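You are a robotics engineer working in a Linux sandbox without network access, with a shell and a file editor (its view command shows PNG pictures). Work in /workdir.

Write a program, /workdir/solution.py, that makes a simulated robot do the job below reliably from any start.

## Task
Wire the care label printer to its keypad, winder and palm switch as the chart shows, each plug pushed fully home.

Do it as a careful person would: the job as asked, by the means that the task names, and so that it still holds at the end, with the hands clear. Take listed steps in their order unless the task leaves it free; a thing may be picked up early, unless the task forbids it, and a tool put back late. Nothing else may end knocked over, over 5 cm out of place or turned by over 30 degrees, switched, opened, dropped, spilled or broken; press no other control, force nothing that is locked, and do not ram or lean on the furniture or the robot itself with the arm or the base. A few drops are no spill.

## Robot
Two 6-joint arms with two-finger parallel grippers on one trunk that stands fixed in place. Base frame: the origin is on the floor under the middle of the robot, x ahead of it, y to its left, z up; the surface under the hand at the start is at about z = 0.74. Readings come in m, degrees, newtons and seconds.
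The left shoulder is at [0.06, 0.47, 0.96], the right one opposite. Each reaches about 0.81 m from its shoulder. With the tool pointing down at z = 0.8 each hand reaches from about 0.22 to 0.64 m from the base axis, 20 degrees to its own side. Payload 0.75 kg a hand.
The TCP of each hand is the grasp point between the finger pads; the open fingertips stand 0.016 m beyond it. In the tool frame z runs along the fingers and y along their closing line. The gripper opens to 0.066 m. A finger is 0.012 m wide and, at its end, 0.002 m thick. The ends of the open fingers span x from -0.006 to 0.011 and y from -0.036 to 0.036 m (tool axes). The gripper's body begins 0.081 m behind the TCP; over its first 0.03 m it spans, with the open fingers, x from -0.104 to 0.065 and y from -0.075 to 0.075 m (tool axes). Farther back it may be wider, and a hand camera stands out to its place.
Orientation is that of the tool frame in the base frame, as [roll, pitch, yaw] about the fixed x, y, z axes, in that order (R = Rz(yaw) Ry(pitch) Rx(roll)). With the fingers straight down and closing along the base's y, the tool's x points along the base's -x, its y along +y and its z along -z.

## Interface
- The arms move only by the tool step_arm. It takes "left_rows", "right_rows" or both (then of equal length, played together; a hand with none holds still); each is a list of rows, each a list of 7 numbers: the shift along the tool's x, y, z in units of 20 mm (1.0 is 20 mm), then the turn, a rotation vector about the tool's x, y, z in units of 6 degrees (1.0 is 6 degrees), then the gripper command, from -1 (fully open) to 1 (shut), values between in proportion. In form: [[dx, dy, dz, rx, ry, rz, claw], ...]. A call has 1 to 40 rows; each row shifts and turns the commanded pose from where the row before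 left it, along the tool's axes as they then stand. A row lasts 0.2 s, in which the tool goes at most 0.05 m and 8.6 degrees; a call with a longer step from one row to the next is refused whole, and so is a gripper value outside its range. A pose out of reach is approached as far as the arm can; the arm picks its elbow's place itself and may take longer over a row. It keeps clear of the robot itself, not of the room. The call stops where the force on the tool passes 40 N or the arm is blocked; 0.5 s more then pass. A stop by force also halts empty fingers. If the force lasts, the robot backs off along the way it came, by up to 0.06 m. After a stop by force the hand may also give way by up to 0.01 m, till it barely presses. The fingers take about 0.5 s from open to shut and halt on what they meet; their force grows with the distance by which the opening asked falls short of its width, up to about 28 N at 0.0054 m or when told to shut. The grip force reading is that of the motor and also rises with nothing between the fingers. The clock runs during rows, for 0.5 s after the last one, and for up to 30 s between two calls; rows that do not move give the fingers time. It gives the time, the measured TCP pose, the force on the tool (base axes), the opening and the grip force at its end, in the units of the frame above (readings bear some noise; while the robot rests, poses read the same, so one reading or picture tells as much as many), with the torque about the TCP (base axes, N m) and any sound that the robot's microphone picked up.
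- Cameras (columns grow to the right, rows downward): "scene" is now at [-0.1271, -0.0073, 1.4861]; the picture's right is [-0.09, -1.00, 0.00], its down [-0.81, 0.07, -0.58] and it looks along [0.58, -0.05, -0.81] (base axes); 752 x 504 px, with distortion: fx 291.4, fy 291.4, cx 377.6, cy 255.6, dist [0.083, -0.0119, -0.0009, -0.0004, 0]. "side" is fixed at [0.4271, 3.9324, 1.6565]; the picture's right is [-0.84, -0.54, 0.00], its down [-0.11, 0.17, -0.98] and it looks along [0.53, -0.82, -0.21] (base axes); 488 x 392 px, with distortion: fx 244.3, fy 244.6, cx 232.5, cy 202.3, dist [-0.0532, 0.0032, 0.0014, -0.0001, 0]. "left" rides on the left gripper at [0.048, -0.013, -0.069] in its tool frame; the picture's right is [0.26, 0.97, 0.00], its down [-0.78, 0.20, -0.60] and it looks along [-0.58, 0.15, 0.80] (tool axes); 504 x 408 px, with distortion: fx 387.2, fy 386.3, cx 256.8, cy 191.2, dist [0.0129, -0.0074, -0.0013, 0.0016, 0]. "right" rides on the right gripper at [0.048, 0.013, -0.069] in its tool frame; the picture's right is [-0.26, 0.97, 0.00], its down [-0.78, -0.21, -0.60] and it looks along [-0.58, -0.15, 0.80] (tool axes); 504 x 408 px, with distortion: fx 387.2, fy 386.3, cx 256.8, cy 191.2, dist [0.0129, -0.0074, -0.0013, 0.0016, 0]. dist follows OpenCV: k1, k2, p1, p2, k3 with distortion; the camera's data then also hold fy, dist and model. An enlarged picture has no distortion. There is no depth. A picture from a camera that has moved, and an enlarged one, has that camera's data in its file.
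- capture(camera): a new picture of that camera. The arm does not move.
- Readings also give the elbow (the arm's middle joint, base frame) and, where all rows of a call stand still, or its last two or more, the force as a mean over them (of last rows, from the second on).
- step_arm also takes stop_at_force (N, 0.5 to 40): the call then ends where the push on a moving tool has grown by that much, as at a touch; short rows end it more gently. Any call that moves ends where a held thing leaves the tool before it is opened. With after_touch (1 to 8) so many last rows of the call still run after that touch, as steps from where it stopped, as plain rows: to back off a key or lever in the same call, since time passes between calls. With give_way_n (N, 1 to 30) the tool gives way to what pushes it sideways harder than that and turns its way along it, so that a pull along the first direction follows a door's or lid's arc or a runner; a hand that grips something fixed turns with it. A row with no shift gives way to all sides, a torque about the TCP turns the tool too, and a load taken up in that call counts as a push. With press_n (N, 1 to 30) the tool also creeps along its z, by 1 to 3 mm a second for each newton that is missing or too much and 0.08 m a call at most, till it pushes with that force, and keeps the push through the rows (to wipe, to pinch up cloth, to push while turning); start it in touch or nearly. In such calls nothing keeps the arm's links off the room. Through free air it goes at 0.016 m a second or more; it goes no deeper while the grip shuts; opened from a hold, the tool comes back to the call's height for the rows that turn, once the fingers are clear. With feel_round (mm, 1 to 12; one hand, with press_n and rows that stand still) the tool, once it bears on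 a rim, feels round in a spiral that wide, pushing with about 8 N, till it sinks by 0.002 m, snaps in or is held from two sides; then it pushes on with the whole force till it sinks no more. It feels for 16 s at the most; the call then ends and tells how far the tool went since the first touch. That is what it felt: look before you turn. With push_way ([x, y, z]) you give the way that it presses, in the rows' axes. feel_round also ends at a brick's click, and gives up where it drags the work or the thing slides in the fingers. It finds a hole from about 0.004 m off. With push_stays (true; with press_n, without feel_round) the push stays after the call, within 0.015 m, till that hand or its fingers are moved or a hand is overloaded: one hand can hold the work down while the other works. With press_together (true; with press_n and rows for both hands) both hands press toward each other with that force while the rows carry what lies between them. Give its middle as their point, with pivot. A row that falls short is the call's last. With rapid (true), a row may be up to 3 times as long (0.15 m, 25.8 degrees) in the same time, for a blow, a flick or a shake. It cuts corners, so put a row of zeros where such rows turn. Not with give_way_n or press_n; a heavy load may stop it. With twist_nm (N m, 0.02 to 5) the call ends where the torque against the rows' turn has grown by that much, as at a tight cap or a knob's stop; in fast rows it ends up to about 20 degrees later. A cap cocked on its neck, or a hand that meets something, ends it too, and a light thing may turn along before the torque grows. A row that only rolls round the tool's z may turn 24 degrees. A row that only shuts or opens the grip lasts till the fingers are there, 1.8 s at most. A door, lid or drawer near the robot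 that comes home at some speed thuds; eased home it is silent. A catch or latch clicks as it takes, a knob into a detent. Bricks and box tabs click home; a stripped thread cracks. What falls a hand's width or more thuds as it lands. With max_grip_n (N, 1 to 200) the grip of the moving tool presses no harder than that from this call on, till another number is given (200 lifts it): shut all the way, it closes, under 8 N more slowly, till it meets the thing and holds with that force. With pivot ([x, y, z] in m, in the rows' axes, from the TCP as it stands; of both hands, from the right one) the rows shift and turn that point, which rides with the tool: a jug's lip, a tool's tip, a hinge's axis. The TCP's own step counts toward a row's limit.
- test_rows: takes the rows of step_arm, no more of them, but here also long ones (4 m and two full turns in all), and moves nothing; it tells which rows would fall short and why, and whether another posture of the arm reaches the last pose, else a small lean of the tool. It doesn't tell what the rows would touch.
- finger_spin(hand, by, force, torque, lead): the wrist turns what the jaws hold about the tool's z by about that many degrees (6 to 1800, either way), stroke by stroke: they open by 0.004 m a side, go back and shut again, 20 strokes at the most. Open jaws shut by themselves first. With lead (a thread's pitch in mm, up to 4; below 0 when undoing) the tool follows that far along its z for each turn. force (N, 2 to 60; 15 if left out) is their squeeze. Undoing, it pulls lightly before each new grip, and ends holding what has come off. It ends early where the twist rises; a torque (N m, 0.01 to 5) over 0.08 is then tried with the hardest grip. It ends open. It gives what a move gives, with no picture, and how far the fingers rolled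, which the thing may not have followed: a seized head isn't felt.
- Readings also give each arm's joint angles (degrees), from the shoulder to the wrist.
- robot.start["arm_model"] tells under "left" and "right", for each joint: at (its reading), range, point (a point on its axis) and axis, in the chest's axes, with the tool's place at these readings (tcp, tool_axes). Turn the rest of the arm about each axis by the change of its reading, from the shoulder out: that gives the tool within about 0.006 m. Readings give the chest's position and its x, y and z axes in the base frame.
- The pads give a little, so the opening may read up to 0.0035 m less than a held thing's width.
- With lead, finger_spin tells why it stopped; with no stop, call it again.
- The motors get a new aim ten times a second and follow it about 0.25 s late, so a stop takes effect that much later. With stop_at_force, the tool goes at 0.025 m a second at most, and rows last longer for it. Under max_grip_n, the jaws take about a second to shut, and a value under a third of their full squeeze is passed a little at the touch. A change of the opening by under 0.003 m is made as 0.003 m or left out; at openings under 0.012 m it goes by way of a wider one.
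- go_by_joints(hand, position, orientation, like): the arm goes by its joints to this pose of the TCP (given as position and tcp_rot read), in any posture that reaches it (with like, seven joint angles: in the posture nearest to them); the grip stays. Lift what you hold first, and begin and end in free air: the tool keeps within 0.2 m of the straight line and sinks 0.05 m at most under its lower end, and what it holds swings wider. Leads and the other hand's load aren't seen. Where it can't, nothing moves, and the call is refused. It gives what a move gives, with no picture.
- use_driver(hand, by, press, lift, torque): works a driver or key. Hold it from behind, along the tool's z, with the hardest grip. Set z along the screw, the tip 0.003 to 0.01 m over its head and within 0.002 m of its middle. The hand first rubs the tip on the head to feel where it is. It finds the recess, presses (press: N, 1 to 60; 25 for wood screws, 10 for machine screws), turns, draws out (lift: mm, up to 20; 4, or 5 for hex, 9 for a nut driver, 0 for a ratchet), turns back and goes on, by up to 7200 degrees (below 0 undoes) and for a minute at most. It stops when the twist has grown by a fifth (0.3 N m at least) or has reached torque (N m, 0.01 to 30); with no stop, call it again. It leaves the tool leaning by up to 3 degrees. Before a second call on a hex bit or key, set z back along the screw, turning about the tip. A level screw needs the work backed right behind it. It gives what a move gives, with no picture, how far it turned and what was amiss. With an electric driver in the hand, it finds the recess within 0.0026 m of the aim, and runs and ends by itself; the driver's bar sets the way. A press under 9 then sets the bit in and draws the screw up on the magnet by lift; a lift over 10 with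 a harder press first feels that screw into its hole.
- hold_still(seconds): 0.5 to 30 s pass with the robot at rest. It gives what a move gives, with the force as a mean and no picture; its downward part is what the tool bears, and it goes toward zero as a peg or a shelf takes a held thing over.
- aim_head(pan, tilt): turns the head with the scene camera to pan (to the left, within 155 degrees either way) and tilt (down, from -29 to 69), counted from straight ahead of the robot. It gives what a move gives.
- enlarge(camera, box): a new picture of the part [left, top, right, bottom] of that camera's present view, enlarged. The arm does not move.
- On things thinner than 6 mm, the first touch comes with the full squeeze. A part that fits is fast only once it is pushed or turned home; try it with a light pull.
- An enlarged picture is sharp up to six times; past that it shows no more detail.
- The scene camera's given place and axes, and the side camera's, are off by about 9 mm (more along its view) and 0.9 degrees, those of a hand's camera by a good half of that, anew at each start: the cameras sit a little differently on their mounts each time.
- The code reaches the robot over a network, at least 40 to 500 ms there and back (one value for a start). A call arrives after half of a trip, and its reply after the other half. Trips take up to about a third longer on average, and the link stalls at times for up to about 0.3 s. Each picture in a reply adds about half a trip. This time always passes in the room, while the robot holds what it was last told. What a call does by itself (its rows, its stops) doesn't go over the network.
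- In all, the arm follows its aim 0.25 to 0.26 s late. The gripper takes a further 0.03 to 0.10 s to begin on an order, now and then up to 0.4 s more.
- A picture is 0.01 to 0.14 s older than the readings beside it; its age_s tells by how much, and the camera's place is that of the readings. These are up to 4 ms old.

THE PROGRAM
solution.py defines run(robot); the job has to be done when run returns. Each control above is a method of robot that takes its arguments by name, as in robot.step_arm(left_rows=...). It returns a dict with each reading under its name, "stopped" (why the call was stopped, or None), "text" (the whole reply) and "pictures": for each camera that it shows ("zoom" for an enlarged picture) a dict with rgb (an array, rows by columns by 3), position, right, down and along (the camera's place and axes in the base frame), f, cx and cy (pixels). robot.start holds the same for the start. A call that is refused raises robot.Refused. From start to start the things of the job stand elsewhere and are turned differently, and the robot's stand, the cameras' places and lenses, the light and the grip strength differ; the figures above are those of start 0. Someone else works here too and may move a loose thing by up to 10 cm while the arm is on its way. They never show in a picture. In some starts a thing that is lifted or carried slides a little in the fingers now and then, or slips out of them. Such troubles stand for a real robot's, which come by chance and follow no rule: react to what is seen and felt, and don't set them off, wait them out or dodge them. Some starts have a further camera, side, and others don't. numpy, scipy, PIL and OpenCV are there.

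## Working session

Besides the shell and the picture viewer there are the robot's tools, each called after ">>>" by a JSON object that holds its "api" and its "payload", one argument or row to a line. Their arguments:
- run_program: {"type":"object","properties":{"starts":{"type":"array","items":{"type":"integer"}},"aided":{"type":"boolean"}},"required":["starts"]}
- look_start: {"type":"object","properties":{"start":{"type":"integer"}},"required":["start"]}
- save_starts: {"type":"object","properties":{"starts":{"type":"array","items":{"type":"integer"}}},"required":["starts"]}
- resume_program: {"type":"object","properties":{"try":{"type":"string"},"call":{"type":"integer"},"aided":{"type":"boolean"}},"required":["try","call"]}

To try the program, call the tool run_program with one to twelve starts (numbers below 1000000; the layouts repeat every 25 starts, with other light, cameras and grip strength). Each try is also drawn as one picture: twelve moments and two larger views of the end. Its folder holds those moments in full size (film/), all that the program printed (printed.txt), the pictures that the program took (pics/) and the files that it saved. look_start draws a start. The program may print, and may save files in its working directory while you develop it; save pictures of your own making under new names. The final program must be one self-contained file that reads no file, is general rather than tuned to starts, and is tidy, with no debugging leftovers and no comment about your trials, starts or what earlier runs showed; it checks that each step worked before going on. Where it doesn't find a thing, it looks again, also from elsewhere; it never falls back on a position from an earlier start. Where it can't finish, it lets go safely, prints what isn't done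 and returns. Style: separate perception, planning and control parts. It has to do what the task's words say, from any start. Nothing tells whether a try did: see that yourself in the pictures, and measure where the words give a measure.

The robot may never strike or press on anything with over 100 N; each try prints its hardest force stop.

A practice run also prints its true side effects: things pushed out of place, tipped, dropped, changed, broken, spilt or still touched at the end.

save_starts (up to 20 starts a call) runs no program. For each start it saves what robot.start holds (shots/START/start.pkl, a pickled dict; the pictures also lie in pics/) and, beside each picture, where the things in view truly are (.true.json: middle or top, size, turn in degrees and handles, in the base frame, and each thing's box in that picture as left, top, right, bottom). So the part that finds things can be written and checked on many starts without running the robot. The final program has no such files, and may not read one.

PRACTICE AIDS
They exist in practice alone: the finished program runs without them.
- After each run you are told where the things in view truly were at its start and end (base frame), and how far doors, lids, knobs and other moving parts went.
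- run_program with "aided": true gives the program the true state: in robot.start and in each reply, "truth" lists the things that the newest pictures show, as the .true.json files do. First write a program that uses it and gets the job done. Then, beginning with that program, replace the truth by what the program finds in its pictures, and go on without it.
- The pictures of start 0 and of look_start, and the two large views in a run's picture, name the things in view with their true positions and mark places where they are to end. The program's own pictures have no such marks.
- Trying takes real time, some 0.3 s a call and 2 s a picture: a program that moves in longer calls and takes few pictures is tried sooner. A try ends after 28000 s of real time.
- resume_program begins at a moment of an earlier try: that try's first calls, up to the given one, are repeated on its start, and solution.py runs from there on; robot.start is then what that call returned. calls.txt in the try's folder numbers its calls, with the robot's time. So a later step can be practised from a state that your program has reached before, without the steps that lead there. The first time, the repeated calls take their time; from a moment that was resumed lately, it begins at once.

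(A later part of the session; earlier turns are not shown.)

```bash
cd /workdir; ls -R runs/003_start0 | head -70; cut -c1-700 runs/003_start0/printed.txt | head -70
```

```text
runs/003_start0:
calls.txt
film
film.png
pics
printed.txt
solution.py

runs/003_start0/film:
00_0s.png
01_5s.png
02_11s.png
03_11s.png
04_17s.png
05_22s.png
06_28s.png
07_34s.png
08_39s.png
09_39s.png
10_44s.png
11_46s.png

runs/003_start0/pics:
000_left.json
000_left.png
000_right.json
000_right.png
000_scene.json
000_scene.png
000_side.json
000_side.png
007_right.json
007_right.png
008_zoom.json
008_zoom.png
009_zoom.json
009_zoom.png
010_zoom.json
010_zoom.png
057_left.json
057_left.png
058_zoom.json
058_zoom.png
061_left.json
061_left.png
062_zoom.json
062_zoom.png
063_zoom.json
063_zoom.png
064_zoom.json
064_zoom.png
/workdir/runs/003_start0 ['.link', 'solution.py', 'printed.txt', 'pics'] True ['Refused', 'start']
[{'name': 'black lead', 'centre': [0.353, 0.043, 0.743], 'corners': [[0.438, 0.116, 0.747], [0.364, 0.119, 0.742], [0.322, -0.024, 0.742], [0.39, -0.062, 0.747]], 'top_z': 0.747}, {'name': 'black plug', 'centre': [0.463, 0.11, 0.747], 'size': [0.018, 0.015, 0.055], 'yaw': -105.0, 'tilt': 90, 'foot_top_z': [0.74, 0.755]}, {'name': 'black plug', 'centre': [0.415, -0.069, 0.747], 'size': [0.018, 0.015, 0.055], 'yaw': -105.0, 'tilt': 90, 'foot_top_z': [0.74, 0.755]}, {'name': 'blue lead', 'centre': [0.32, -0.35, 0.743], 'corners': [[0.399, -0.397, 0.747], [0.337, -0.251, 0.747], [0.288, -0.294, 0.742], [0.334, -0.413, 0.742]], 'top_z': 0.747}, {'name': 'blue plug', 'centre': [0.368, -0.231, 0.74
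left t 2.2 cmd [0.35 0.2  0.98] err [-3.1  0.  -2.5] [-0.192   0.9993  0.3332] [5.5, -6.9, 1.1] None []
time: 2.2
left_position: [0.3469, 0.2, 0.9775]
left_tcp_rot: [-179.8, 19.0, -179.6]
left_ft_force: [5.5, -6.9, 1.1]
left_wrist_torque: [0.09, 0.11, 0.07]
left_finger_gap: 0.066
left_grasp_force: 0.1
left_joint angles: [50.6, 0.8, 0.0, 107.2, -16.7, 60.7, 57.7]
left_elbow: [0.101, 0.4209, 1.259]
right_position: [0.3617, -0.4076, 1.1317]
right_tcp_rot: [-179.8, -0.6, -179.9]
right_ft_force: [2.8, 1.0, 2.5]
right_wrist_torque: [-0.12, 0.18, -0.01]
right_finger_gap: 0.066
right_grasp_force: 0.0
right_joint angles: [11.7, -7.9, 0.0, 85.2, -0.1, 103.4, 11.6]
right_elbow: [0.077, -0.466, 1.265]
left joints allow a turn about the tool's z of: [230.0, -110.0]
chest position: [0.0, -0.0001, 0.9598]
chest axes: [[1.0, 0.0, 0.0], [0.0, 1.0, 0.0], [0.0, 0.0, 1.0]]
head pan, tilt: [-5.2, 54.3] ['stopped', 'text', 'time', 'left_position', 'left_tcp_rot', 'left_ft_force', 'left_wrist_torque', 'left_finger_gap', 'left_grasp_force', 'left_joint angles', 'left_elbow', 'right_position', 'right_tcp_rot', 'right_ft_force', 'right_wrist_torque', 'right_finger_gap', 'right_grasp_force', 'right_joint angles', 'right_elbow', "left joints allow a turn about the tool's z of", 'chest position', 'chest axes', 'head pan, tilt', 'truth', 'pictures']
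right t 5.0 cmd [ 0.4  -0.15  0.95] err [ 0.9 -4.2  1.6] [-0.5643  0.1995 -0.1042] [-5.4, -5.6, -1.2] None []
right t 6.8 cmd [ 0.44 -0.15  0.83] err [2.1 1.5 2. ] [-0.0903 -0.3001  0.0575] [0.2, -0.9, 2.8] None []
right t 7.6 cmd [ 0.44 -0.15  0.83] err [2.5 1.1 1.6] [-0.1806 -0.4002  0.0148] [-1.7, -1.5, 1.8] None []
right t 8.4 cmd [ 0.44 -0.15  0.83] err [2.4 1.1 1.5] [-0.2711 -0.4002 -0.0277] [-1.5, -1.5, 2.5] None []
taken ['stopped', 'text', 'taken', 'truth', 'pictures']
2.00 times; it has an f, cx and cy of its own {'position': array([ 0.3692, -0.1358,  0.8754]), 'right': array([0.2329, 0.9667, 0.1067]), 'down': array([ 0.4445, -0.2033,  0.8724]), 'along': array([ 0.865 , -0.1557, -0.477 ]), 'f': 773.5, 'cx': 261.8, 'cy': 182.3, 'age_s': 0.045, 'rgb': (408, 504, 3)}
1.00 times; it has an f, cx and cy of its own {'position': array([ 0.3692, -0.1358,  0.8753]), 'right': array([0.2329, 0.9667, 0.1066]), 'down': array([ 0.4446, -0.2032,  0.8724]), 'along': array([ 0.865 , -0.1557, -0.477 ]), 'f': 387.5, 'cx': 257.6, 'cy': 190.8, 'age_s': 0.026, 'rgb': (408, 504, 3)}
5.04 times; it has an f, cx and cy of its own {'position': array([ 0.3692, -0.1358,  0.8753]), 'right': array([0.2329, 0.9667, 0.1065]), 'down': array([ 0.4446, -0.2031,  0.8724]), 'along': array([ 0.8649, -0.1558, -0.4771]), 'f': 1951.5, 'cx': 286.4, 'cy': 134.1, 'age_s': 0.04, 'rgb': (408, 504, 3)}
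right t 10.0 cmd [ 0.44  -0.149  0.83 ] err [2.3 0.2 1.4] [-0.2711 -0.4002 -0.0277] [-0.2, -1.7, 2.3] None []
right t 10.8 cmd [ 0.44  -0.148  0.83 ] err [ 2.3 -0.9  1.2] [-0.2711 -0.4002 -0.0277] [-1.6, -2.1, 2.0] None []
right t 11.7 cmd [ 0.44  -0.147  0.83 ] err [ 1.9 -2.2  0.8] [-0.3618 -0.3003 -0.07  ] [-3.2, -4.4, 2.3] None []
right t 12.5 cmd [ 0.44  -0.146  0.83 ] err [ 1.5 -3.7 -0.2] [-0.6337 -0.2006 -0.1969] [-5.6, -6.7, 1.9] None []
right t 13.3 cmd [ 0.44  -0.145  0.83 ] err [ 1.3 -4.   0. ] [-0.6335 -0.2011 -0.0969] [-6.3, -6.0, 1.4] None []
right t 14.1 cmd [ 0.44  -0.146  0.83 ] err [ 1.2 -2.7  0.1] [-0.6335 -0.2011 -0.0969] [-4.9, -5.5, 1.7] None []
right t 15.0 cmd [ 0.44  -0.147  0.83 ] err [ 1.2 -1.6  0.1] [-0.6335 -0.2011 -0.0969] [-1.9, -0.8, 1.0] None []
right t 15.8 cmd [ 0.44  -0.148  0.83 ] err [ 1.2 -0.6  0. ] [-0.6335 -0.2011 -0.0969] [-1.7, -1.5, 1.4] None []
right t 16.6 cmd [ 0.44  -0.149  0.83 ] err [1.2 0.4 0. ] [-0.6335 -0.2011 -0.0969] [0.9, 1.7, 0.9] None []
right t 17.4 cmd [ 0.44 -0.15  0.83] err [ 1.4  1.4 -0.1] [-0.543  -0.2009 -0.0545] [2.7, 3.0, 0.5] None []
right t 18.3 cmd [ 0.44  -0.151  0.83 ] err [ 1.4  1.  -1.2] [-0.5434 -0.1009 -0.054 ] [4.1, 4.1, 0.0] None []
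right t 19.1 cmd [ 0.44  -0.152  0.83 ] err [ 0.9  0.5 -2.2] [-0.6344 -0.0011 -0.0958] [3.8, 4.9, -0.8] None []
right t 19.9 cmd [ 0.44  -0.153  0.83 ] err [ 0.1  0.7 -3.3] [-0.725  -0.0019 -0.0381] [4.6, 5.6, -0.7] None []
right t 20.8 cmd [ 0.44  -0.153  0.831] err [ 1.  -0.3 -4.2] [-0.907   0.0968 -0.0218] [2.9, 3.8, -1.5] None []
right t 21.6 cmd [ 0.44  -0.153  0.832] err [ 0.9 -0.3 -5.3] [-0.9071  0.096   0.0782] [1.1, 1.5, -2.2] None []
right t 22.4 cmd [ 0.44  -0.153  0.833] err [ 0.8 -0.6 -6.3] [-0.9978  0.0956  0.036 ] [3.3, 2.6, -3.2] None []
right t 23.2 cmd [ 0.44  -0.153  0.834] err [ 0.6 -0.7 -7.5] [-0.9986  0.1956  0.0368] [4.4, 4.0, -4.0] None []
right t 24.1 cmd [ 0.44  -0.153  0.835] err [ 0.3 -0.9 -8.5] [-1.0907  0.2933  0.1957] [2.5, 3.8, -3.9] None []
right t 24.9 cmd [ 0.44  -0.153  0.834] err [ 0.3 -0.9 -7.4] [-1.0907  0.2933  0.1957] [3.6, 3.5, -3.1] None []
right t 25.7 cmd [ 0.44  -0.153  0.833] err [ 0.2 -1.  -6.4] [-1.0907  0.2933  0.1957] [4.3, 3.6, -2.2] None []
right t 26.6 cmd [ 0.44  -0.153  0.832] err [ 0.6 -0.6 -5.1] [-0.9988  0.1948  0.1368] [2.8, 4.3, -0.4] None []
right t 27.4 cmd [ 0.44  -0.153  0.831] err [ 0.5 -0.9 -4.5] [-0.9071  0.096   0.0782] [3.7, 5.0, -0.7] None []
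right t 28.2 cmd [ 0.44  -0.153  0.83 ] err [ 0.5 -1.2 -3.8] [-0.9071  0.096   0.0782] [4.6, 4.1, -1.0] None []
right t 29.1 cmd [ 0.44  -0.153  0.829] err [ 0.6 -1.9 -2.9] [-0.9071  0.096   0.0782] [3.5, 4.7, -0.7] None []
right t 29.9 cmd [ 0.44  -0.153  0.828] err [ 0.9 -1.7 -1.8] [-0.8157 -0.0036  0.1196] [0.9, 1.4, 0.6] None []
right t 30.7 cmd [ 0.44  -0.153  0.827] err [ 1.2 -1.1 -0.4] [-0.6338 -0.1022  0.1036] [-1.1, -0.8, 1.4] None []
right t 31.6 cmd [ 0.441 -0.153  0.827] err [ 0.3 -1.1 -0.4] [-0.6338 -0.1022  0.1036] [-0.6, -1.1, 1.8] None []
right t 32.4 cmd [ 0.442 -0.153  0.827] err [-0.4 -1.4 -0.4] [-0.6338 -0.1022  0.1036] [-4.0, -3.5, 1.8] None []
right t 33.2 cmd [ 0.443 -0.153  0.827] err [-0.6 -2.  -0.3] [-0.7244 -0.1025  0.0613] [-5.1, -5.2, 2.1] None []
right t 34.0 cmd [ 0.444 -0.153  0.827] err [-1.5 -1.7 -0.2] [-0.7243 -0.1032  0.1613] [-5.0, -5.7, 0.8] None []
right t 35.0 cmd [ 0.445 -0.153  0.827] err [-0.9 -0.6  0.5] [-0.5425 -0.2024  0.2455] [-5.4, -6.8, 1.5] None []
right t 35.9 cmd [ 0.444 -0.153  0.827] err [ 0.3 -0.4  0.3] [-0.5425 -0.2024  0.2455] [-2.9, -3.4, 0.8] None []
right t 36.7 cmd [ 0.443 -0.153  0.827] err [ 1.4 -0.5  0.3] [-0.5425 -0.2024  0.2455] [0.3, 0.0, 0.5] None []
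right t 37.6 cmd [ 0.442 -0.153  0.827] err [ 2.4 -0.5  0.3] [-0.5426 -0.2019  0.1455] [-2.4, -1.9, 1.0] None []
right t 38.4 cmd [ 0.441 -0.153  0.827] err [ 3.6 -0.7  0.3] [-0.4526 -0.3    -0.2125] [0.9, 1.2, 2.0] None []
right t 39.2 cmd [ 0.44  -0.153  0.827] err [ 3.  -0.8 -0.9] [-0.5433 -0.2    -0.2545] [2.9, 3.4, 0.5] None []
right t 40.0 cmd [ 0.439 -0.153  0.827] err [ 3.  -1.3 -1.6] [-0.6342 -0.1    -0.2964] [3.4, 3.7, 0.0] None []
right t 40.9 cmd [ 0.438 -0.153  0.827] err [ 3.6 -2.  -2.5] [-0.7247 -0.1006 -0.2387] [3.8, 3.7, 0.3] None []
```

```bash
cd /workdir; cat > dev/mont.py <<'E'
import sys,cv2,numpy as np,os
# usage: mont.py out cols files...   (ROT=1 turns by 180, SC=scale)
out=sys.argv[1];cols=int(sys.argv[2]);fs=sys.argv[3:]
sc=float(os.environ.get('SC',1))
ims=[]
for f in fs:
    im=cv2.imread(f)
    if os.environ.get('ROT'): im=im[::-1,::-1].copy()
    if sc!=1: im=cv2.resize(im,None,fx=sc,fy=sc,interpolation=cv2.INTER_AREA if sc<1 else cv2.INTER_CUBIC)
    cv2.putText(im,os.path.basename(f)[:-4],(3,14),0,0.5,(255,0,255),1)
    ims.append(im)
H=max(i.shape[0] for i in ims);W=max(i.shape[1] for i in ims)
n=-(-len(ims)//cols)
M=np.zeros((n*H,cols*W,3),np.uint8)
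for k,i in enumerate(ims):
    M[k//cols*H:k//cols*H+i.shape[0],k%cols*W:k%cols*W+i.shape[1]]=i
cv2.imwrite(out,M)
E
P=runs/003_start0/pics; ROT=1 python3 dev/mont.py v/a.png 3 $P/007_right.png $P/008_zoom.png $P/010_zoom.png $P/057_left.png $P/058_zoom.png $P/061_left.png $P/062_zoom.png;  python3 dev/mont.py v/b.png 2 $P/063_zoom.png $P/064_zoom.png
```

```text
(no output)
```

View /workdir/v/a.png

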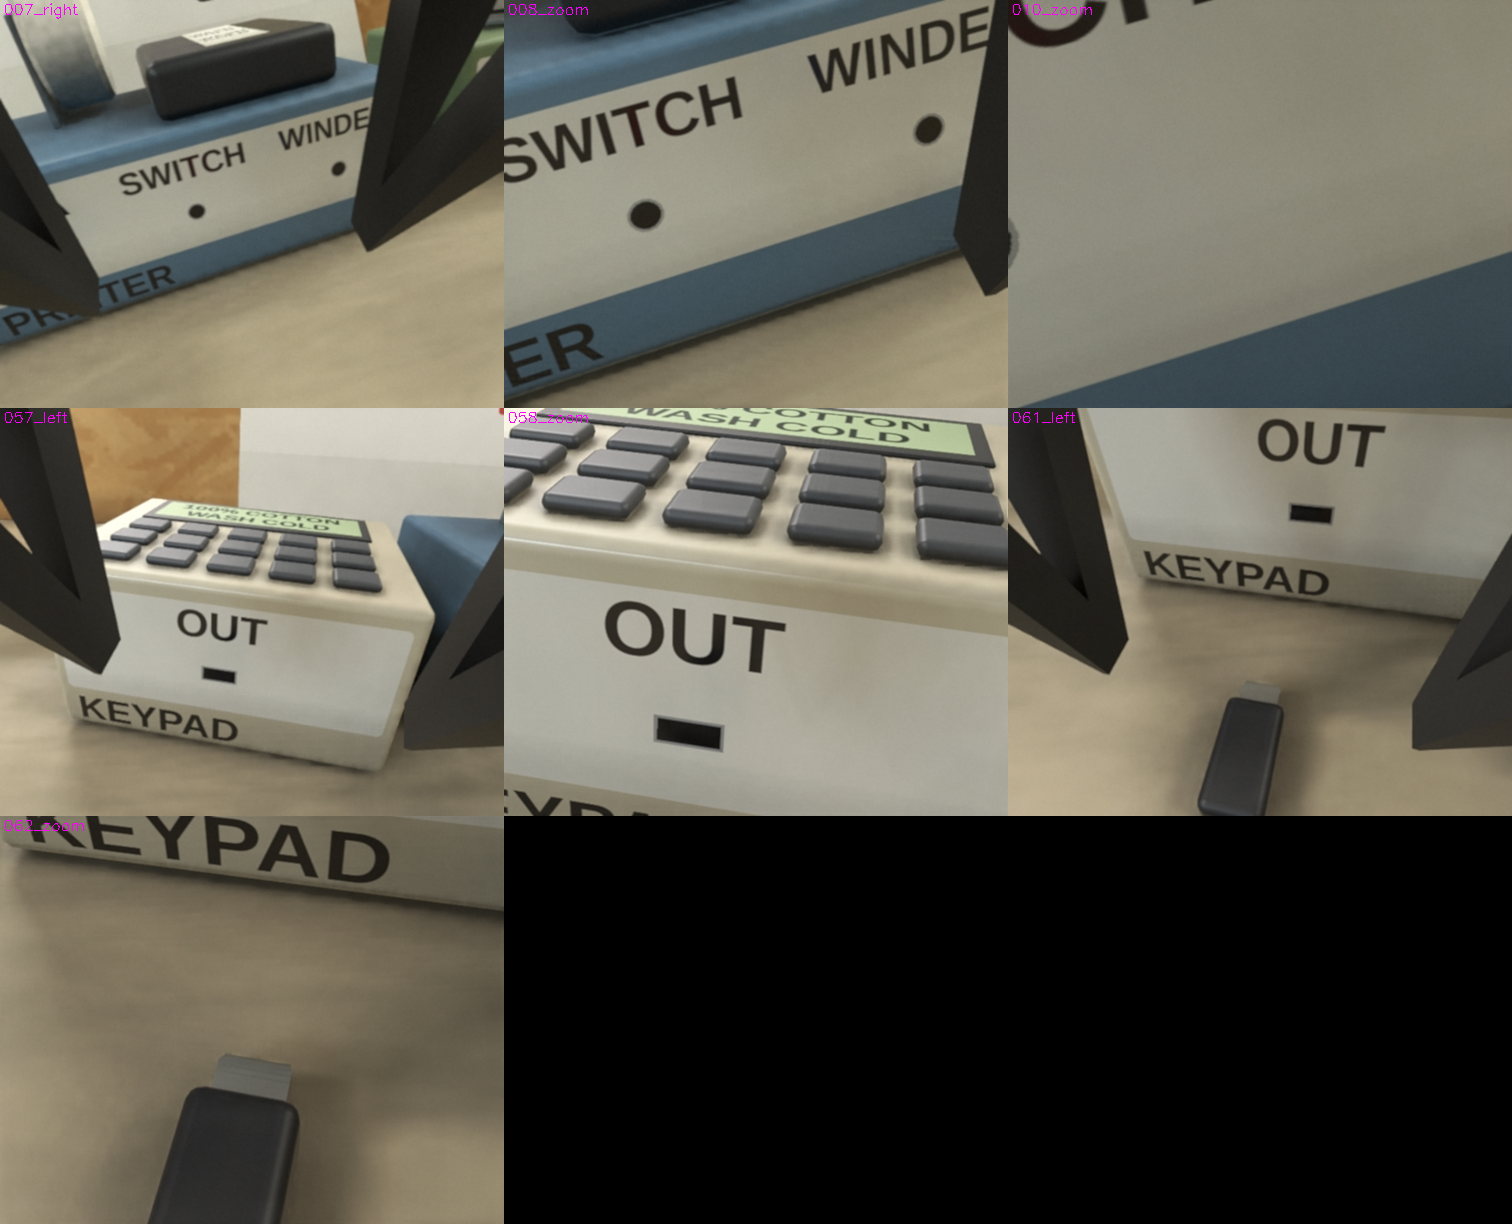

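View /workdir/v/b.png

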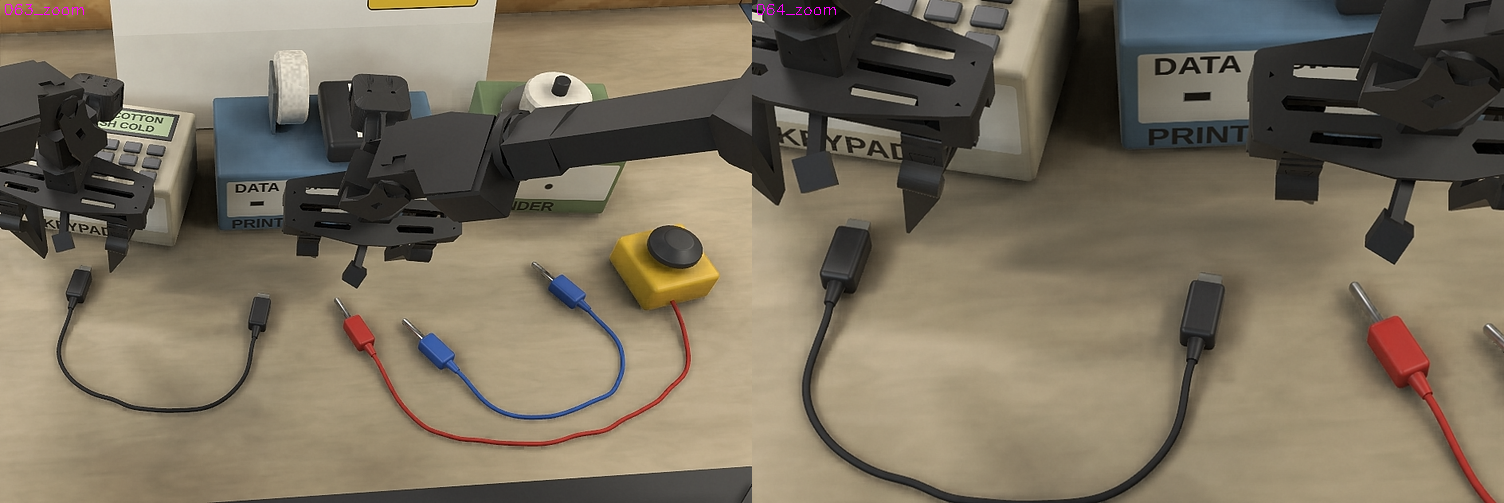

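```bash
cd /workdir; cat > dev/lib0.py <<'E'
import numpy as np, pickle, os, json
from scipy.spatial.transform import Rotation as Ro
np.set_printoptions(precision=4, suppress=True, linewidth=200)
def pose(r,h):
    return np.array(r[h+'_position']), Ro.from_euler('xyz', r[h+'_tcp_rot'], degrees=True).as_matrix()
def tool(yaw,pitch):
    return (Ro.from_euler('z',yaw,degrees=True)*Ro.from_euler('y',180-pitch,degrees=True)).as_matrix()
def rows(p,R,p1,R1,g,step=0.03,ang=6):
    rv=Ro.from_matrix(R.T@R1).as_rotvec()
    n=max(1,int(np.ceil(max(np.linalg.norm(p1-p)/step,np.degrees(np.linalg.norm(rv))/ang))))
    out=[];Rc=R
    for i in range(n):
        out.append([*map(float,Rc.T@(p1-p)/n/0.02),*map(float,np.degrees(rv)/n/6),g])
        Rc=Rc@Ro.from_rotvec(rv/n).as_matrix()
    return out
def proj(pic,X):
    d=np.asarray(X)-pic['position']
    z=d@pic['along']
    return np.stack([pic['f']*(d@pic['right'])/z+pic['cx'],pic['f']*(d@pic['down'])/z+pic['cy']],-1)
CAMP={'left':np.array([0.048,-0.013,-0.069]),'right':np.array([0.048,0.013,-0.069])}
class Rig:
    def __init__(s,robot):
        s.robot=robot;s.r=robot.start;s.log=[];s.pics=[]
        s.cmd={h:pose(s.r,h) for h in ('left','right')};s.g={'left':-1,'right':-1}
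        s.T={}
        for t in s.r.get('truth',[]): s.T.setdefault(t['name'],[]).append(t)
    def go(s,h,p,R,g=None,step=0.03,still=0,quiet=False,**kw):
        if g is not None: s.g[h]=g
        p=np.array(p,float)
        s.r=r=s.robot.step_arm(**{h+'_rows':rows(*s.cmd[h],p,R,s.g[h],step)+[[0]*6+[s.g[h]]]*still},**kw)
        s.cmd[h]=(p,R)
        pm,Rm=pose(r,h)
        s.log.append((h,p,R,{k:v for k,v in r.items() if k not in('pictures','truth')}))
        if not quiet: print(h,'t',r['time'],'cmd',p,'err',np.round((pm-p)*1000,1),np.round(np.degrees(Ro.from_matrix(Rm@R.T).as_rotvec()),1),r[h+'_ft_force'],r[h+'_finger_gap'],r['stopped'])
        return r
    def look(s,h,X,dist,yaw,pitch):
        R=tool(yaw,pitch)
        s.go(h,np.array(X)-R@(-CAMP[h]/np.linalg.norm(CAMP[h]))*(dist-0.085),R,still=2)
    def shot(s,cam,box=None,tag=''):
        z=s.robot.enlarge(camera=cam,box=[int(b) for b in box] if box is not None else [0,0,504,408])
        p=z['pictures']['zoom']
        s.pics.append(dict(p,cam=cam,tag=tag,truth=z.get('truth'),r={k:v for k,v in s.r.items() if k not in('pictures','truth')}))
        return p
    def zoom(s,cam,k,c=(257,191),tag=''):
        return s.shot(cam,[c[0]-252/k,c[1]-204/k,c[0]+252/k,c[1]+204/k],tag)
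    def save(s):
        pickle.dump((s.log,s.pics,s.robot.start['arm_model'],s.T),open('data.pkl','wb'))
E
cat > solution.py <<'E'
import sys; sys.path.insert(0,'/workdir/dev')
from lib0 import *
def run(robot):
    g=Rig(robot);T=g.T
    def face(n):
        t=T[n][0];a=np.radians(t['yaw']+90)
        return np.array([t['centre'][0]-0.06*np.cos(a),t['centre'][1]-0.06*np.sin(a),0.78]),t['yaw']+90
    g.go('left',[0.35,0.2,0.98],tool(0,20))
    for h,n,ds in (('right','care label printer',(0.36,0.3)),('right','label winder',(0.25,0.2)),('left','label keypad',(0.27,0.22))):
        X,yaw=face(n)
        sg=1 if h=='right' else -1
        for d,dy,pi in ((ds[0],10*sg,20),(ds[1],25*sg,30),(ds[1],-5*sg,10)):
            g.look(h,X,d,yaw+dy,pi)
            g.shot(h,tag=n);g.zoom(h,1.6,tag=n)
        if 'printer' in n:
            for o in (-0.06,0,0.06):
                g.look(h,X+[0,o,0],0.16,yaw+10,30);g.shot(h,tag=n)
        else:
            g.look(h,X,0.15,yaw+10*sg,30);g.shot(h,tag=n)
    g.go('right',[0.35,-0.3,0.95],tool(0,0))
    for h,t in (('left',T['black plug'][0]),('right',T['red plug'][0])):
        X=t['centre'];yaw=t['yaw']+90
        for dy,pi,d in ((0,-35,0.16),(0,0,0.16),(90,0,0.16),(-90,20,0.16),(-150 if h=='left' else 150,20,0.16)):
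            R=tool(yaw+dy,pi)
            if abs(dy)>100: dy=-dy
            g.go(h,g.cmd[h][0]+[0,0,0.07],g.cmd[h][1])
            R=tool(yaw+dy,pi)
            p=np.array(X)-R@(-CAMP[h]/np.linalg.norm(CAMP[h]))*(d-0.085)
            if abs(dy)>100: continue
            g.go(h,p+[0,0,0.09],R)
            g.go(h,p+[0,0,0.01],R)
            pic=g.shot(h,tag=t['name'])
            g.zoom(h,2,tag=t['name'])
    g.save()
E
```

```text
(no output)
```

>>> {"api": "run_program", "payload": {
  "starts": [1],
  "aided": true
}}

```text
start 1: the program ran to its end; ended at 86 s after 81 calls; force stops 0; side effects: none; picture: runs/004_start1/film.png
truly, at the start (base frame, m): black lead middle [0.351, 0.072, 0.743]; black plug middle [0.423, 0.178, 0.747], turned -80.0 degrees; black plug middle [0.455, -0.004, 0.747], turned -80.0 degrees; blue lead middle [0.358, -0.283, 0.743]; blue plug middle [0.441, -0.195, 0.747], turned -84.0 degrees; blue plug middle [0.457, -0.354, 0.747], turned -84.0 degrees; red lead middle [0.329, -0.295, 0.743]; red plug middle [0.434, -0.131, 0.747], turned -83.0 degrees; palm switch middle [0.454, -0.456, 0.77], turned -83.0 degrees; label winder middle [0.58, -0.387, 0.807], turned -88.0 degrees; label keypad middle [0.566, 0.081, 0.782], turned -96.0 degrees; care label printer middle [0.586, -0.145, 0.82], turned -85.0 degrees
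truly, at the end (base frame, m): black lead middle [0.351, 0.072, 0.743]; black plug middle [0.423, 0.178, 0.747], turned -80.0 degrees; black plug middle [0.455, -0.004, 0.747], turned -80.0 degrees; blue lead middle [0.358, -0.283, 0.743]; blue plug middle [0.441, -0.195, 0.747], turned -84.0 degrees; blue plug middle [0.457, -0.354, 0.747], turned -84.0 degrees; red lead middle [0.329, -0.295, 0.743]; red plug middle [0.434, -0.131, 0.747], turned -83.0 degrees; care label printer middle [0.586, -0.145, 0.82], turned -85.0 degrees; label keypad middle [0.566, 0.081, 0.782], turned -96.0 degrees; wiring chart middle [0.773, -0.18, 0.935], turned -89.0 degrees; label winder middle [0.58, -0.387, 0.807], turned -88.0 degrees; palm switch middle [0.454, -0.456, 0.77], turned -83.0 degrees
4252 0.1668 0.9011] err [ -2.8   0.2 -13.6] [ 0.5  1.6 -0.2] [1.2, -0.9, -3.8] 0.066 None
left t 42.6 cmd [0.3833 0.1594 0.8978] err [-0.5 -1.6 -6.3] [-0.1  1.3 -0.2] [6.5, -6.8, -1.8] 0.066 None
left t 43.8 cmd [0.3833 0.1594 0.8178] err [ 0.6 -2.2  6.6] [-0.8 -0.  -0.1] [1.3, -0.6, 3.0] 0.066 None
left t 45.1 cmd [0.3833 0.1594 0.8878] err [ -3.7   1.6 -10.7] [ 0.6  1.4 -0.2] [0.8, -0.6, -5.1] 0.066 None
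left t 48.6 cmd [0.4416 0.1383 0.8978] err [-2.7 -0.8  1.7] [-0.3  0.6 -0.6] [-8.0, 8.4, -1.1] 0.066 None
left t 49.8 cmd [0.4416 0.1383 0.8178] err [ 0.7 -3.3  7.1] [-0.7 -0.  -0.4] [1.5, -1.2, 3.4] 0.066 None
left t 51.2 cmd [0.4416 0.1383 0.8878] err [ -3.9   0.7 -12.9] [ 0.6  1.6 -0.4] [1.2, -1.2, -4.6] 0.066 None
left t 57.7 cmd [0.4012 0.2357 0.8797] err [ 0.2 -2.9 -4.1] [-0.1  0.7  0. ] [6.2, -3.3, -3.3] 0.066 None
left t 58.9 cmd [0.4012 0.2357 0.7997] err [ 1.1 -4.2  6.4] [-0.8 -0.1 -0.4] [1.0, -0.5, 3.8] 0.066 None
left t 60.2 cmd [0.4012 0.2357 0.8697] err [-5.2 -1.3 -7.7] [-0.1  1.5 -0.3] [-0.1, -0.4, -5.0] 0.066 None
right t 61.4 cmd [ 0.35 -0.3   1.02] err [-1.  -1.1 -7.3] [-0.7  0.7 -0.1] [1.0, -0.5, -4.6] 0.066 None
right t 64.0 cmd [ 0.4328 -0.1196  0.9111] err [ -4.4 -12.3   7.6] [-0.  -2.6 -0.7] [-9.6, -6.2, -0.8] 0.066 None
right t 65.1 cmd [ 0.4328 -0.1196  0.8311] err [-2.1 -7.8 22.8] [-0.2 -3.5 -1.7] [-4.8, -1.9, 14.4] 0.066 None
right t 66.5 cmd [ 0.4328 -0.1196  0.9011] err [ -6.4 -14.1  -7.4] [-1.1 -1.2 -0.6] [1.0, 0.2, -4.2] 0.066 None
right t 68.3 cmd [ 0.3906 -0.1248  0.8978] err [ -5.9 -12.3  -2.9] [-0.8 -1.5 -0.3] [8.7, 8.2, -1.4] 0.066 None
right t 69.5 cmd [ 0.3906 -0.1248  0.8178] err [ -1.9 -10.6  11.1] [ 0.2 -2.7 -0.2] [1.6, 1.0, 2.7] 0.066 None
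right t 70.8 cmd [ 0.3906 -0.1248  0.8878] err [ -7.6 -16.9  -6.8] [-1.2 -1.6 -0.4] [-0.6, -0.6, -5.6] 0.066 None
right t 74.6 cmd [ 0.4278 -0.1744  0.8978] err [ -7.  -12.7  -2. ] [-0.7 -1.7 -0.4] [8.0, 6.7, -1.9] 0.066 None
right t 75.7 cmd [ 0.4278 -0.1744  0.8178] err [ -2.6 -10.4  11.9] [ 0.4 -2.8 -0.3] [1.6, 0.5, 2.0] 0.066 None
right t 77.1 cmd [ 0.4278 -0.1744  0.8878] err [ -8.1 -15.6  -5.5] [-0.8 -1.4 -0.5] [0.2, 0.5, -5.5] 0.066 None
right t 83.6 cmd [ 0.438  -0.0695  0.8797] err [ -3.7 -14.5   7.4] [-0.1 -2.5 -0.1] [-11.4, -13.7, -0.9] 0.066 None
right t 84.8 cmd [ 0.438  -0.0695  0.7997] err [ -0.6 -12.5  11.1] [ 0.1 -2.6 -0.3] [0.9, 1.8, 2.4] 0.066 None
right t 86.1 cmd [ 0.438  -0.0695  0.8697] err [ -4.7 -16.7 -10.9] [-1.5 -1.3 -0.7] [1.1, 0.8, -4.3] 0.066 None
```

```bash
cd /workdir; head -22 runs/004_start1/printed.txt; python3 - <<'E'
import pickle,cv2,numpy as np
log,pics,am,T=pickle.load(open('runs/004_start1/data.pkl','rb'))
print(len(pics))
import os
os.makedirs('v/p',exist_ok=True)
for i,p in enumerate(pics): cv2.imwrite(f'v/p/{i:02d}.png',p['rgb'][...,::-1])
E
ROT=1 SC=0.6 python3 dev/mont.py v/a.png 6 v/p/0*.png v/p/1*.png v/p/2[0-2].png;  ROT=1 SC=0.8 python3 dev/mont.py v/b.png 4 v/p/{24,26,28,30,32,34,36,38}.png
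```

```text
left t 2.0 cmd [0.35 0.2  0.98] err [-0.6 -2.1 -3.5] [-0.2  0.8  0.3] [6.2, -6.2, 1.5] 0.066 None
right t 4.4 cmd [ 0.3008 -0.1671  0.9366] err [ 1.7 -0.3  3.8] [ 0.1 -0.2 -0.1] [0.6, 0.2, 3.8] 0.066 None
right t 6.3 cmd [ 0.3433 -0.2179  0.8704] err [1.6 1.6 4.4] [ 0.4 -0.5 -0.2] [0.6, 1.1, 4.4] 0.066 None
right t 8.6 cmd [ 0.3764 -0.1174  0.9307] err [-0.4 -3.   0.1] [-0.5 -0.1  0.3] [-5.8, -8.0, -1.4] 0.066 None
right t 10.9 cmd [ 0.4585 -0.2165  0.8115] err [2.9 1.4 4.2] [ 0.2 -0.4 -0.1] [0.9, 0.9, 2.5] 0.066 None
right t 12.4 cmd [ 0.4585 -0.1565  0.8115] err [-0.9 -2.3  0.3] [-0.4  0.   0.4] [-5.0, -5.6, 0.8] 0.066 None
right t 13.8 cmd [ 0.4585 -0.0965  0.8115] err [-0.3 -1.7  0.5] [-0.4  0.   0.2] [-5.6, -7.2, 1.9] 0.066 None
right t 17.1 cmd [ 0.3844 -0.3921  0.8739] err [ 1.5  2.2 -2. ] [ 0.2  0.1 -0.1] [6.5, 1.6, -3.2] 0.066 None
right t 19.0 cmd [ 0.4204 -0.4201  0.8283] err [1.7 3.1 4.3] [ 0.5 -0.3  0.2] [0.1, 0.4, 2.4] 0.066 None
right t 21.4 cmd [ 0.441  -0.3673  0.8606] err [-2.4  0.1  1.8] [ 0.1 -0.   0.2] [-5.6, -2.2, 0.4] 0.066 None
right t 23.5 cmd [ 0.4611 -0.3915  0.8073] err [1.5 2.5 4.4] [ 0.3 -0.4  0. ] [2.5, 0.0, 3.6] 0.066 None
left t 25.5 cmd [0.3549 0.1013 0.8853] err [-2.1  3.3  1.2] [-0.2  0.4  0.5] [-4.0, 6.4, 1.9] 0.066 None
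left t 27.5 cmd [0.3922 0.1318 0.8368] err [ 0.4 -3.1  6.8] [-1.  -0.2  0.2] [1.1, -0.4, 2.8] 0.066 None
left t 29.8 cmd [0.4119 0.0683 0.8746] err [-0.6  1.4  1.9] [-0.2  0.2 -0.1] [-6.7, 10.1, -0.9] 0.066 None
left t 31.9 cmd [0.4477 0.0937 0.8073] err [-2.2 -1.  -5.2] [ 0.1  0.7 -0. ] [5.0, -6.3, -1.7] 0.066 None
right t 34.0 cmd [ 0.35 -0.3   0.95] err [-1.7 -2.1 -7.1] [-0.7  0.7  0. ] [0.7, 0.4, -4.6] 0.066 None
left t 35.2 cmd [0.4477 0.0937 0.8773] err [ -4.8   1.8 -14.2] [ 0.7  1.2 -0.1] [0.0, -0.6, -5.0] 0.066 None
left t 38.3 cmd [0.4252 0.1668 0.9111] err [-0.4 -0.8  1.8] [-0.3  0.1 -0.1] [-6.2, 4.1, -0.2] 0.066 None
left t 39.5 cmd [0.4252 0.1668 0.8311] err [ 1.5 -2.9  5.9] [-0.8 -0.1  0.1] [2.2, -1.2, 2.3] 0.066 None
left t 40.8 cmd [0.4252 0.1668 0.9011] err [ -2.8   0.2 -13.6] [ 0.5  1.6 -0.2] [1.2, -0.9, -3.8] 0.066 None
left t 42.6 cmd [0.3833 0.1594 0.8978] err [-0.5 -1.6 -6.3] [-0.1  1.3 -0.2] [6.5, -6.8, -1.8] 0.066 None
left t 43.8 cmd [0.3833 0.1594 0.8178] err [ 0.6 -2.2  6.6] [-0.8 -0.  -0.1] [1.3, -0.6, 3.0] 0.066 None
39
```

View /workdir/v/a.png

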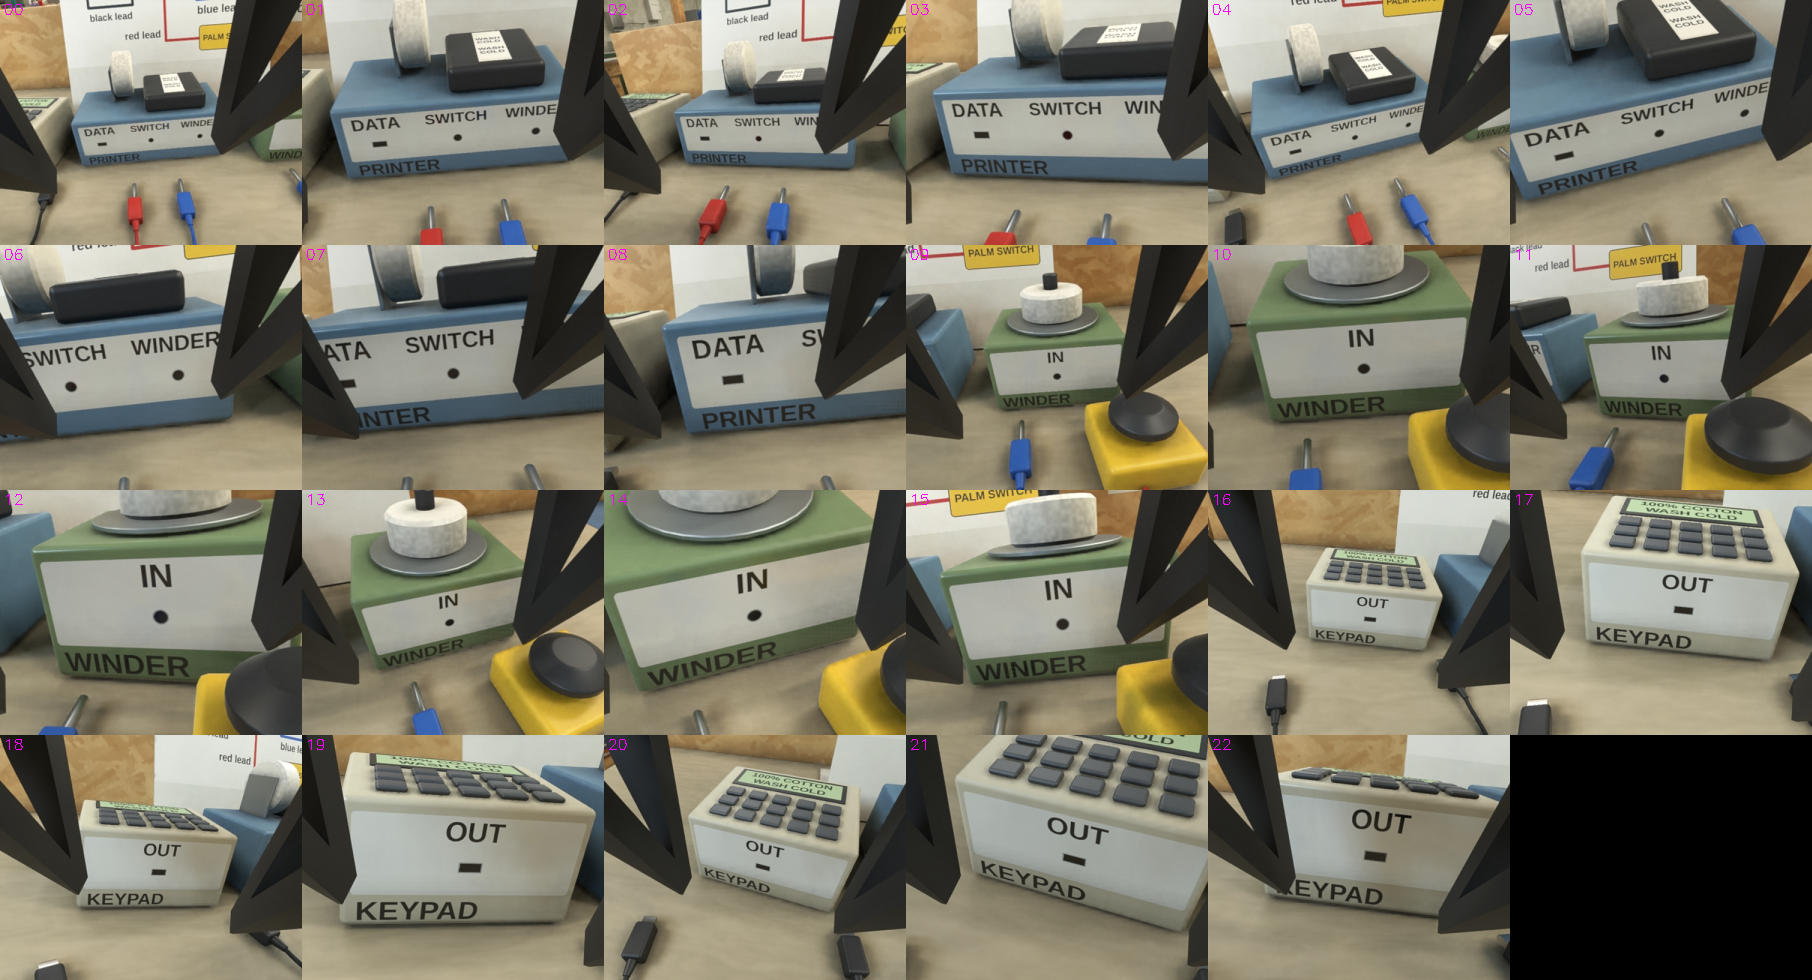

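View /workdir/v/b.png

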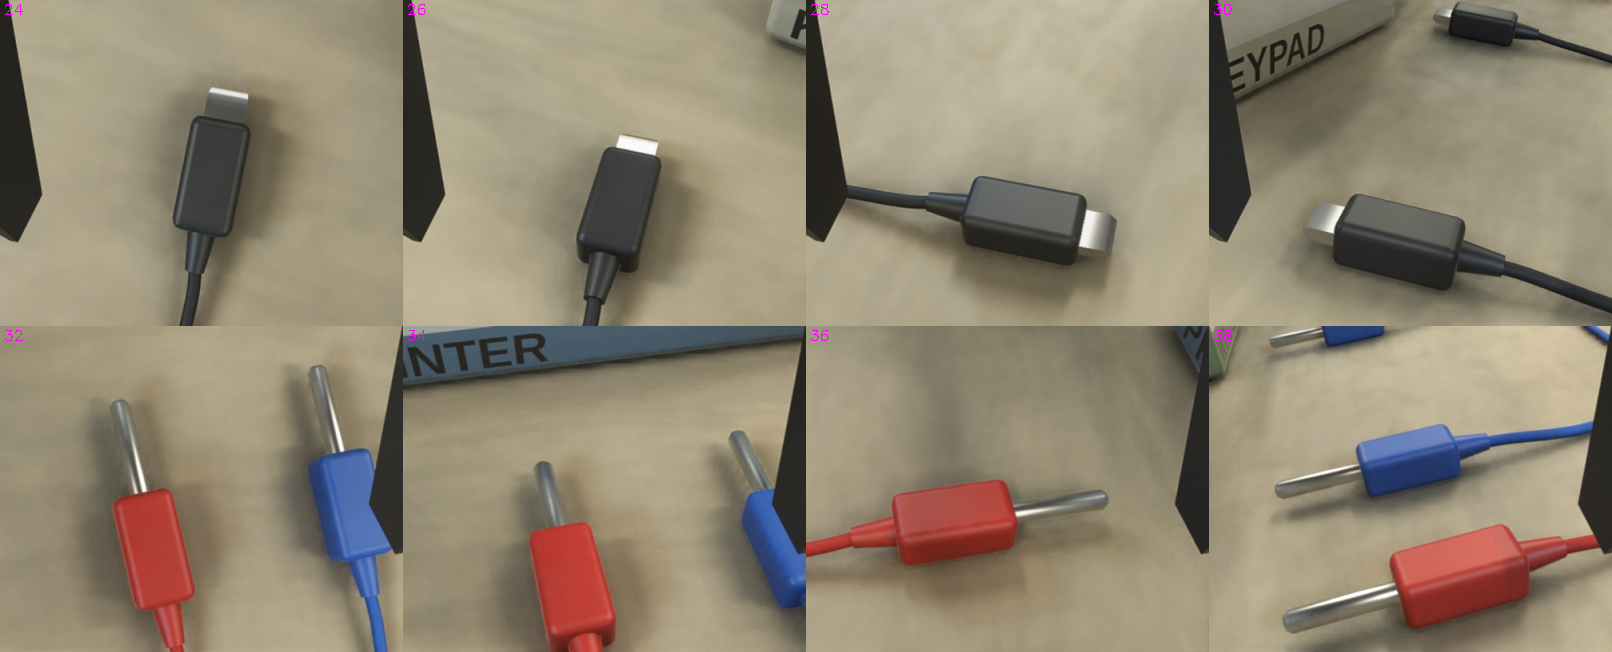

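```bash
cd /workdir; cat > dev/facecal.py <<'E'
import pickle,cv2,numpy as np,sys
from scipy.optimize import least_squares
from scipy.spatial.transform import Rotation as Ro
np.set_printoptions(precision=4, suppress=True, linewidth=200)
log,pics,am,T=pickle.load(open('runs/004_start1/data.pkl','rb'))
def K(p): return np.array([[p['f'],0,p['cx']],[0,p['f'],p['cy']],[0,0,1]])
def Rc(p): return Ro.from_matrix(np.array([p['right'],p['down'],p['along']])).as_matrix()
def facepose(p):
    t=T[p['tag']][0];a=np.radians(t['yaw']+90)
    n=np.array([np.cos(a),np.sin(a),0]);l=np.array([-n[1],n[0],0])
    Rf=np.c_[n,l,[0,0,1]];o=np.array([*t['centre'][:2],0.74])-0.06*n
    return Rc(p)@Rf,Rc(p)@(o-p['position'])
S=4000
def rect(p,R,t,W=0.14,S=S):
    A=np.array([[-1/S,0,W],[0,-1/S,0.1],[0,0,1]])
    H=K(p)@np.c_[R[:,1],R[:,2],t]@A
    return cv2.warpPerspective(p['rgb'],H,(int(2*W*S),int(0.12*S)),flags=cv2.INTER_CUBIC|cv2.WARP_INVERSE_MAP),A,H
if __name__=='__main__':
    ims=[]
    for i in (1,3,5,10,12,17,19,21):
        ims.append(rect(pics[i],*facepose(pics[i]),S=3000)[0])
    cv2.imwrite('v/a.png',np.vstack([np.hstack(ims[k:k+2]) for k in range(0,8,2)])[...,::-1])
E
python3 dev/facecal.py
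```

```text
(no output)
```

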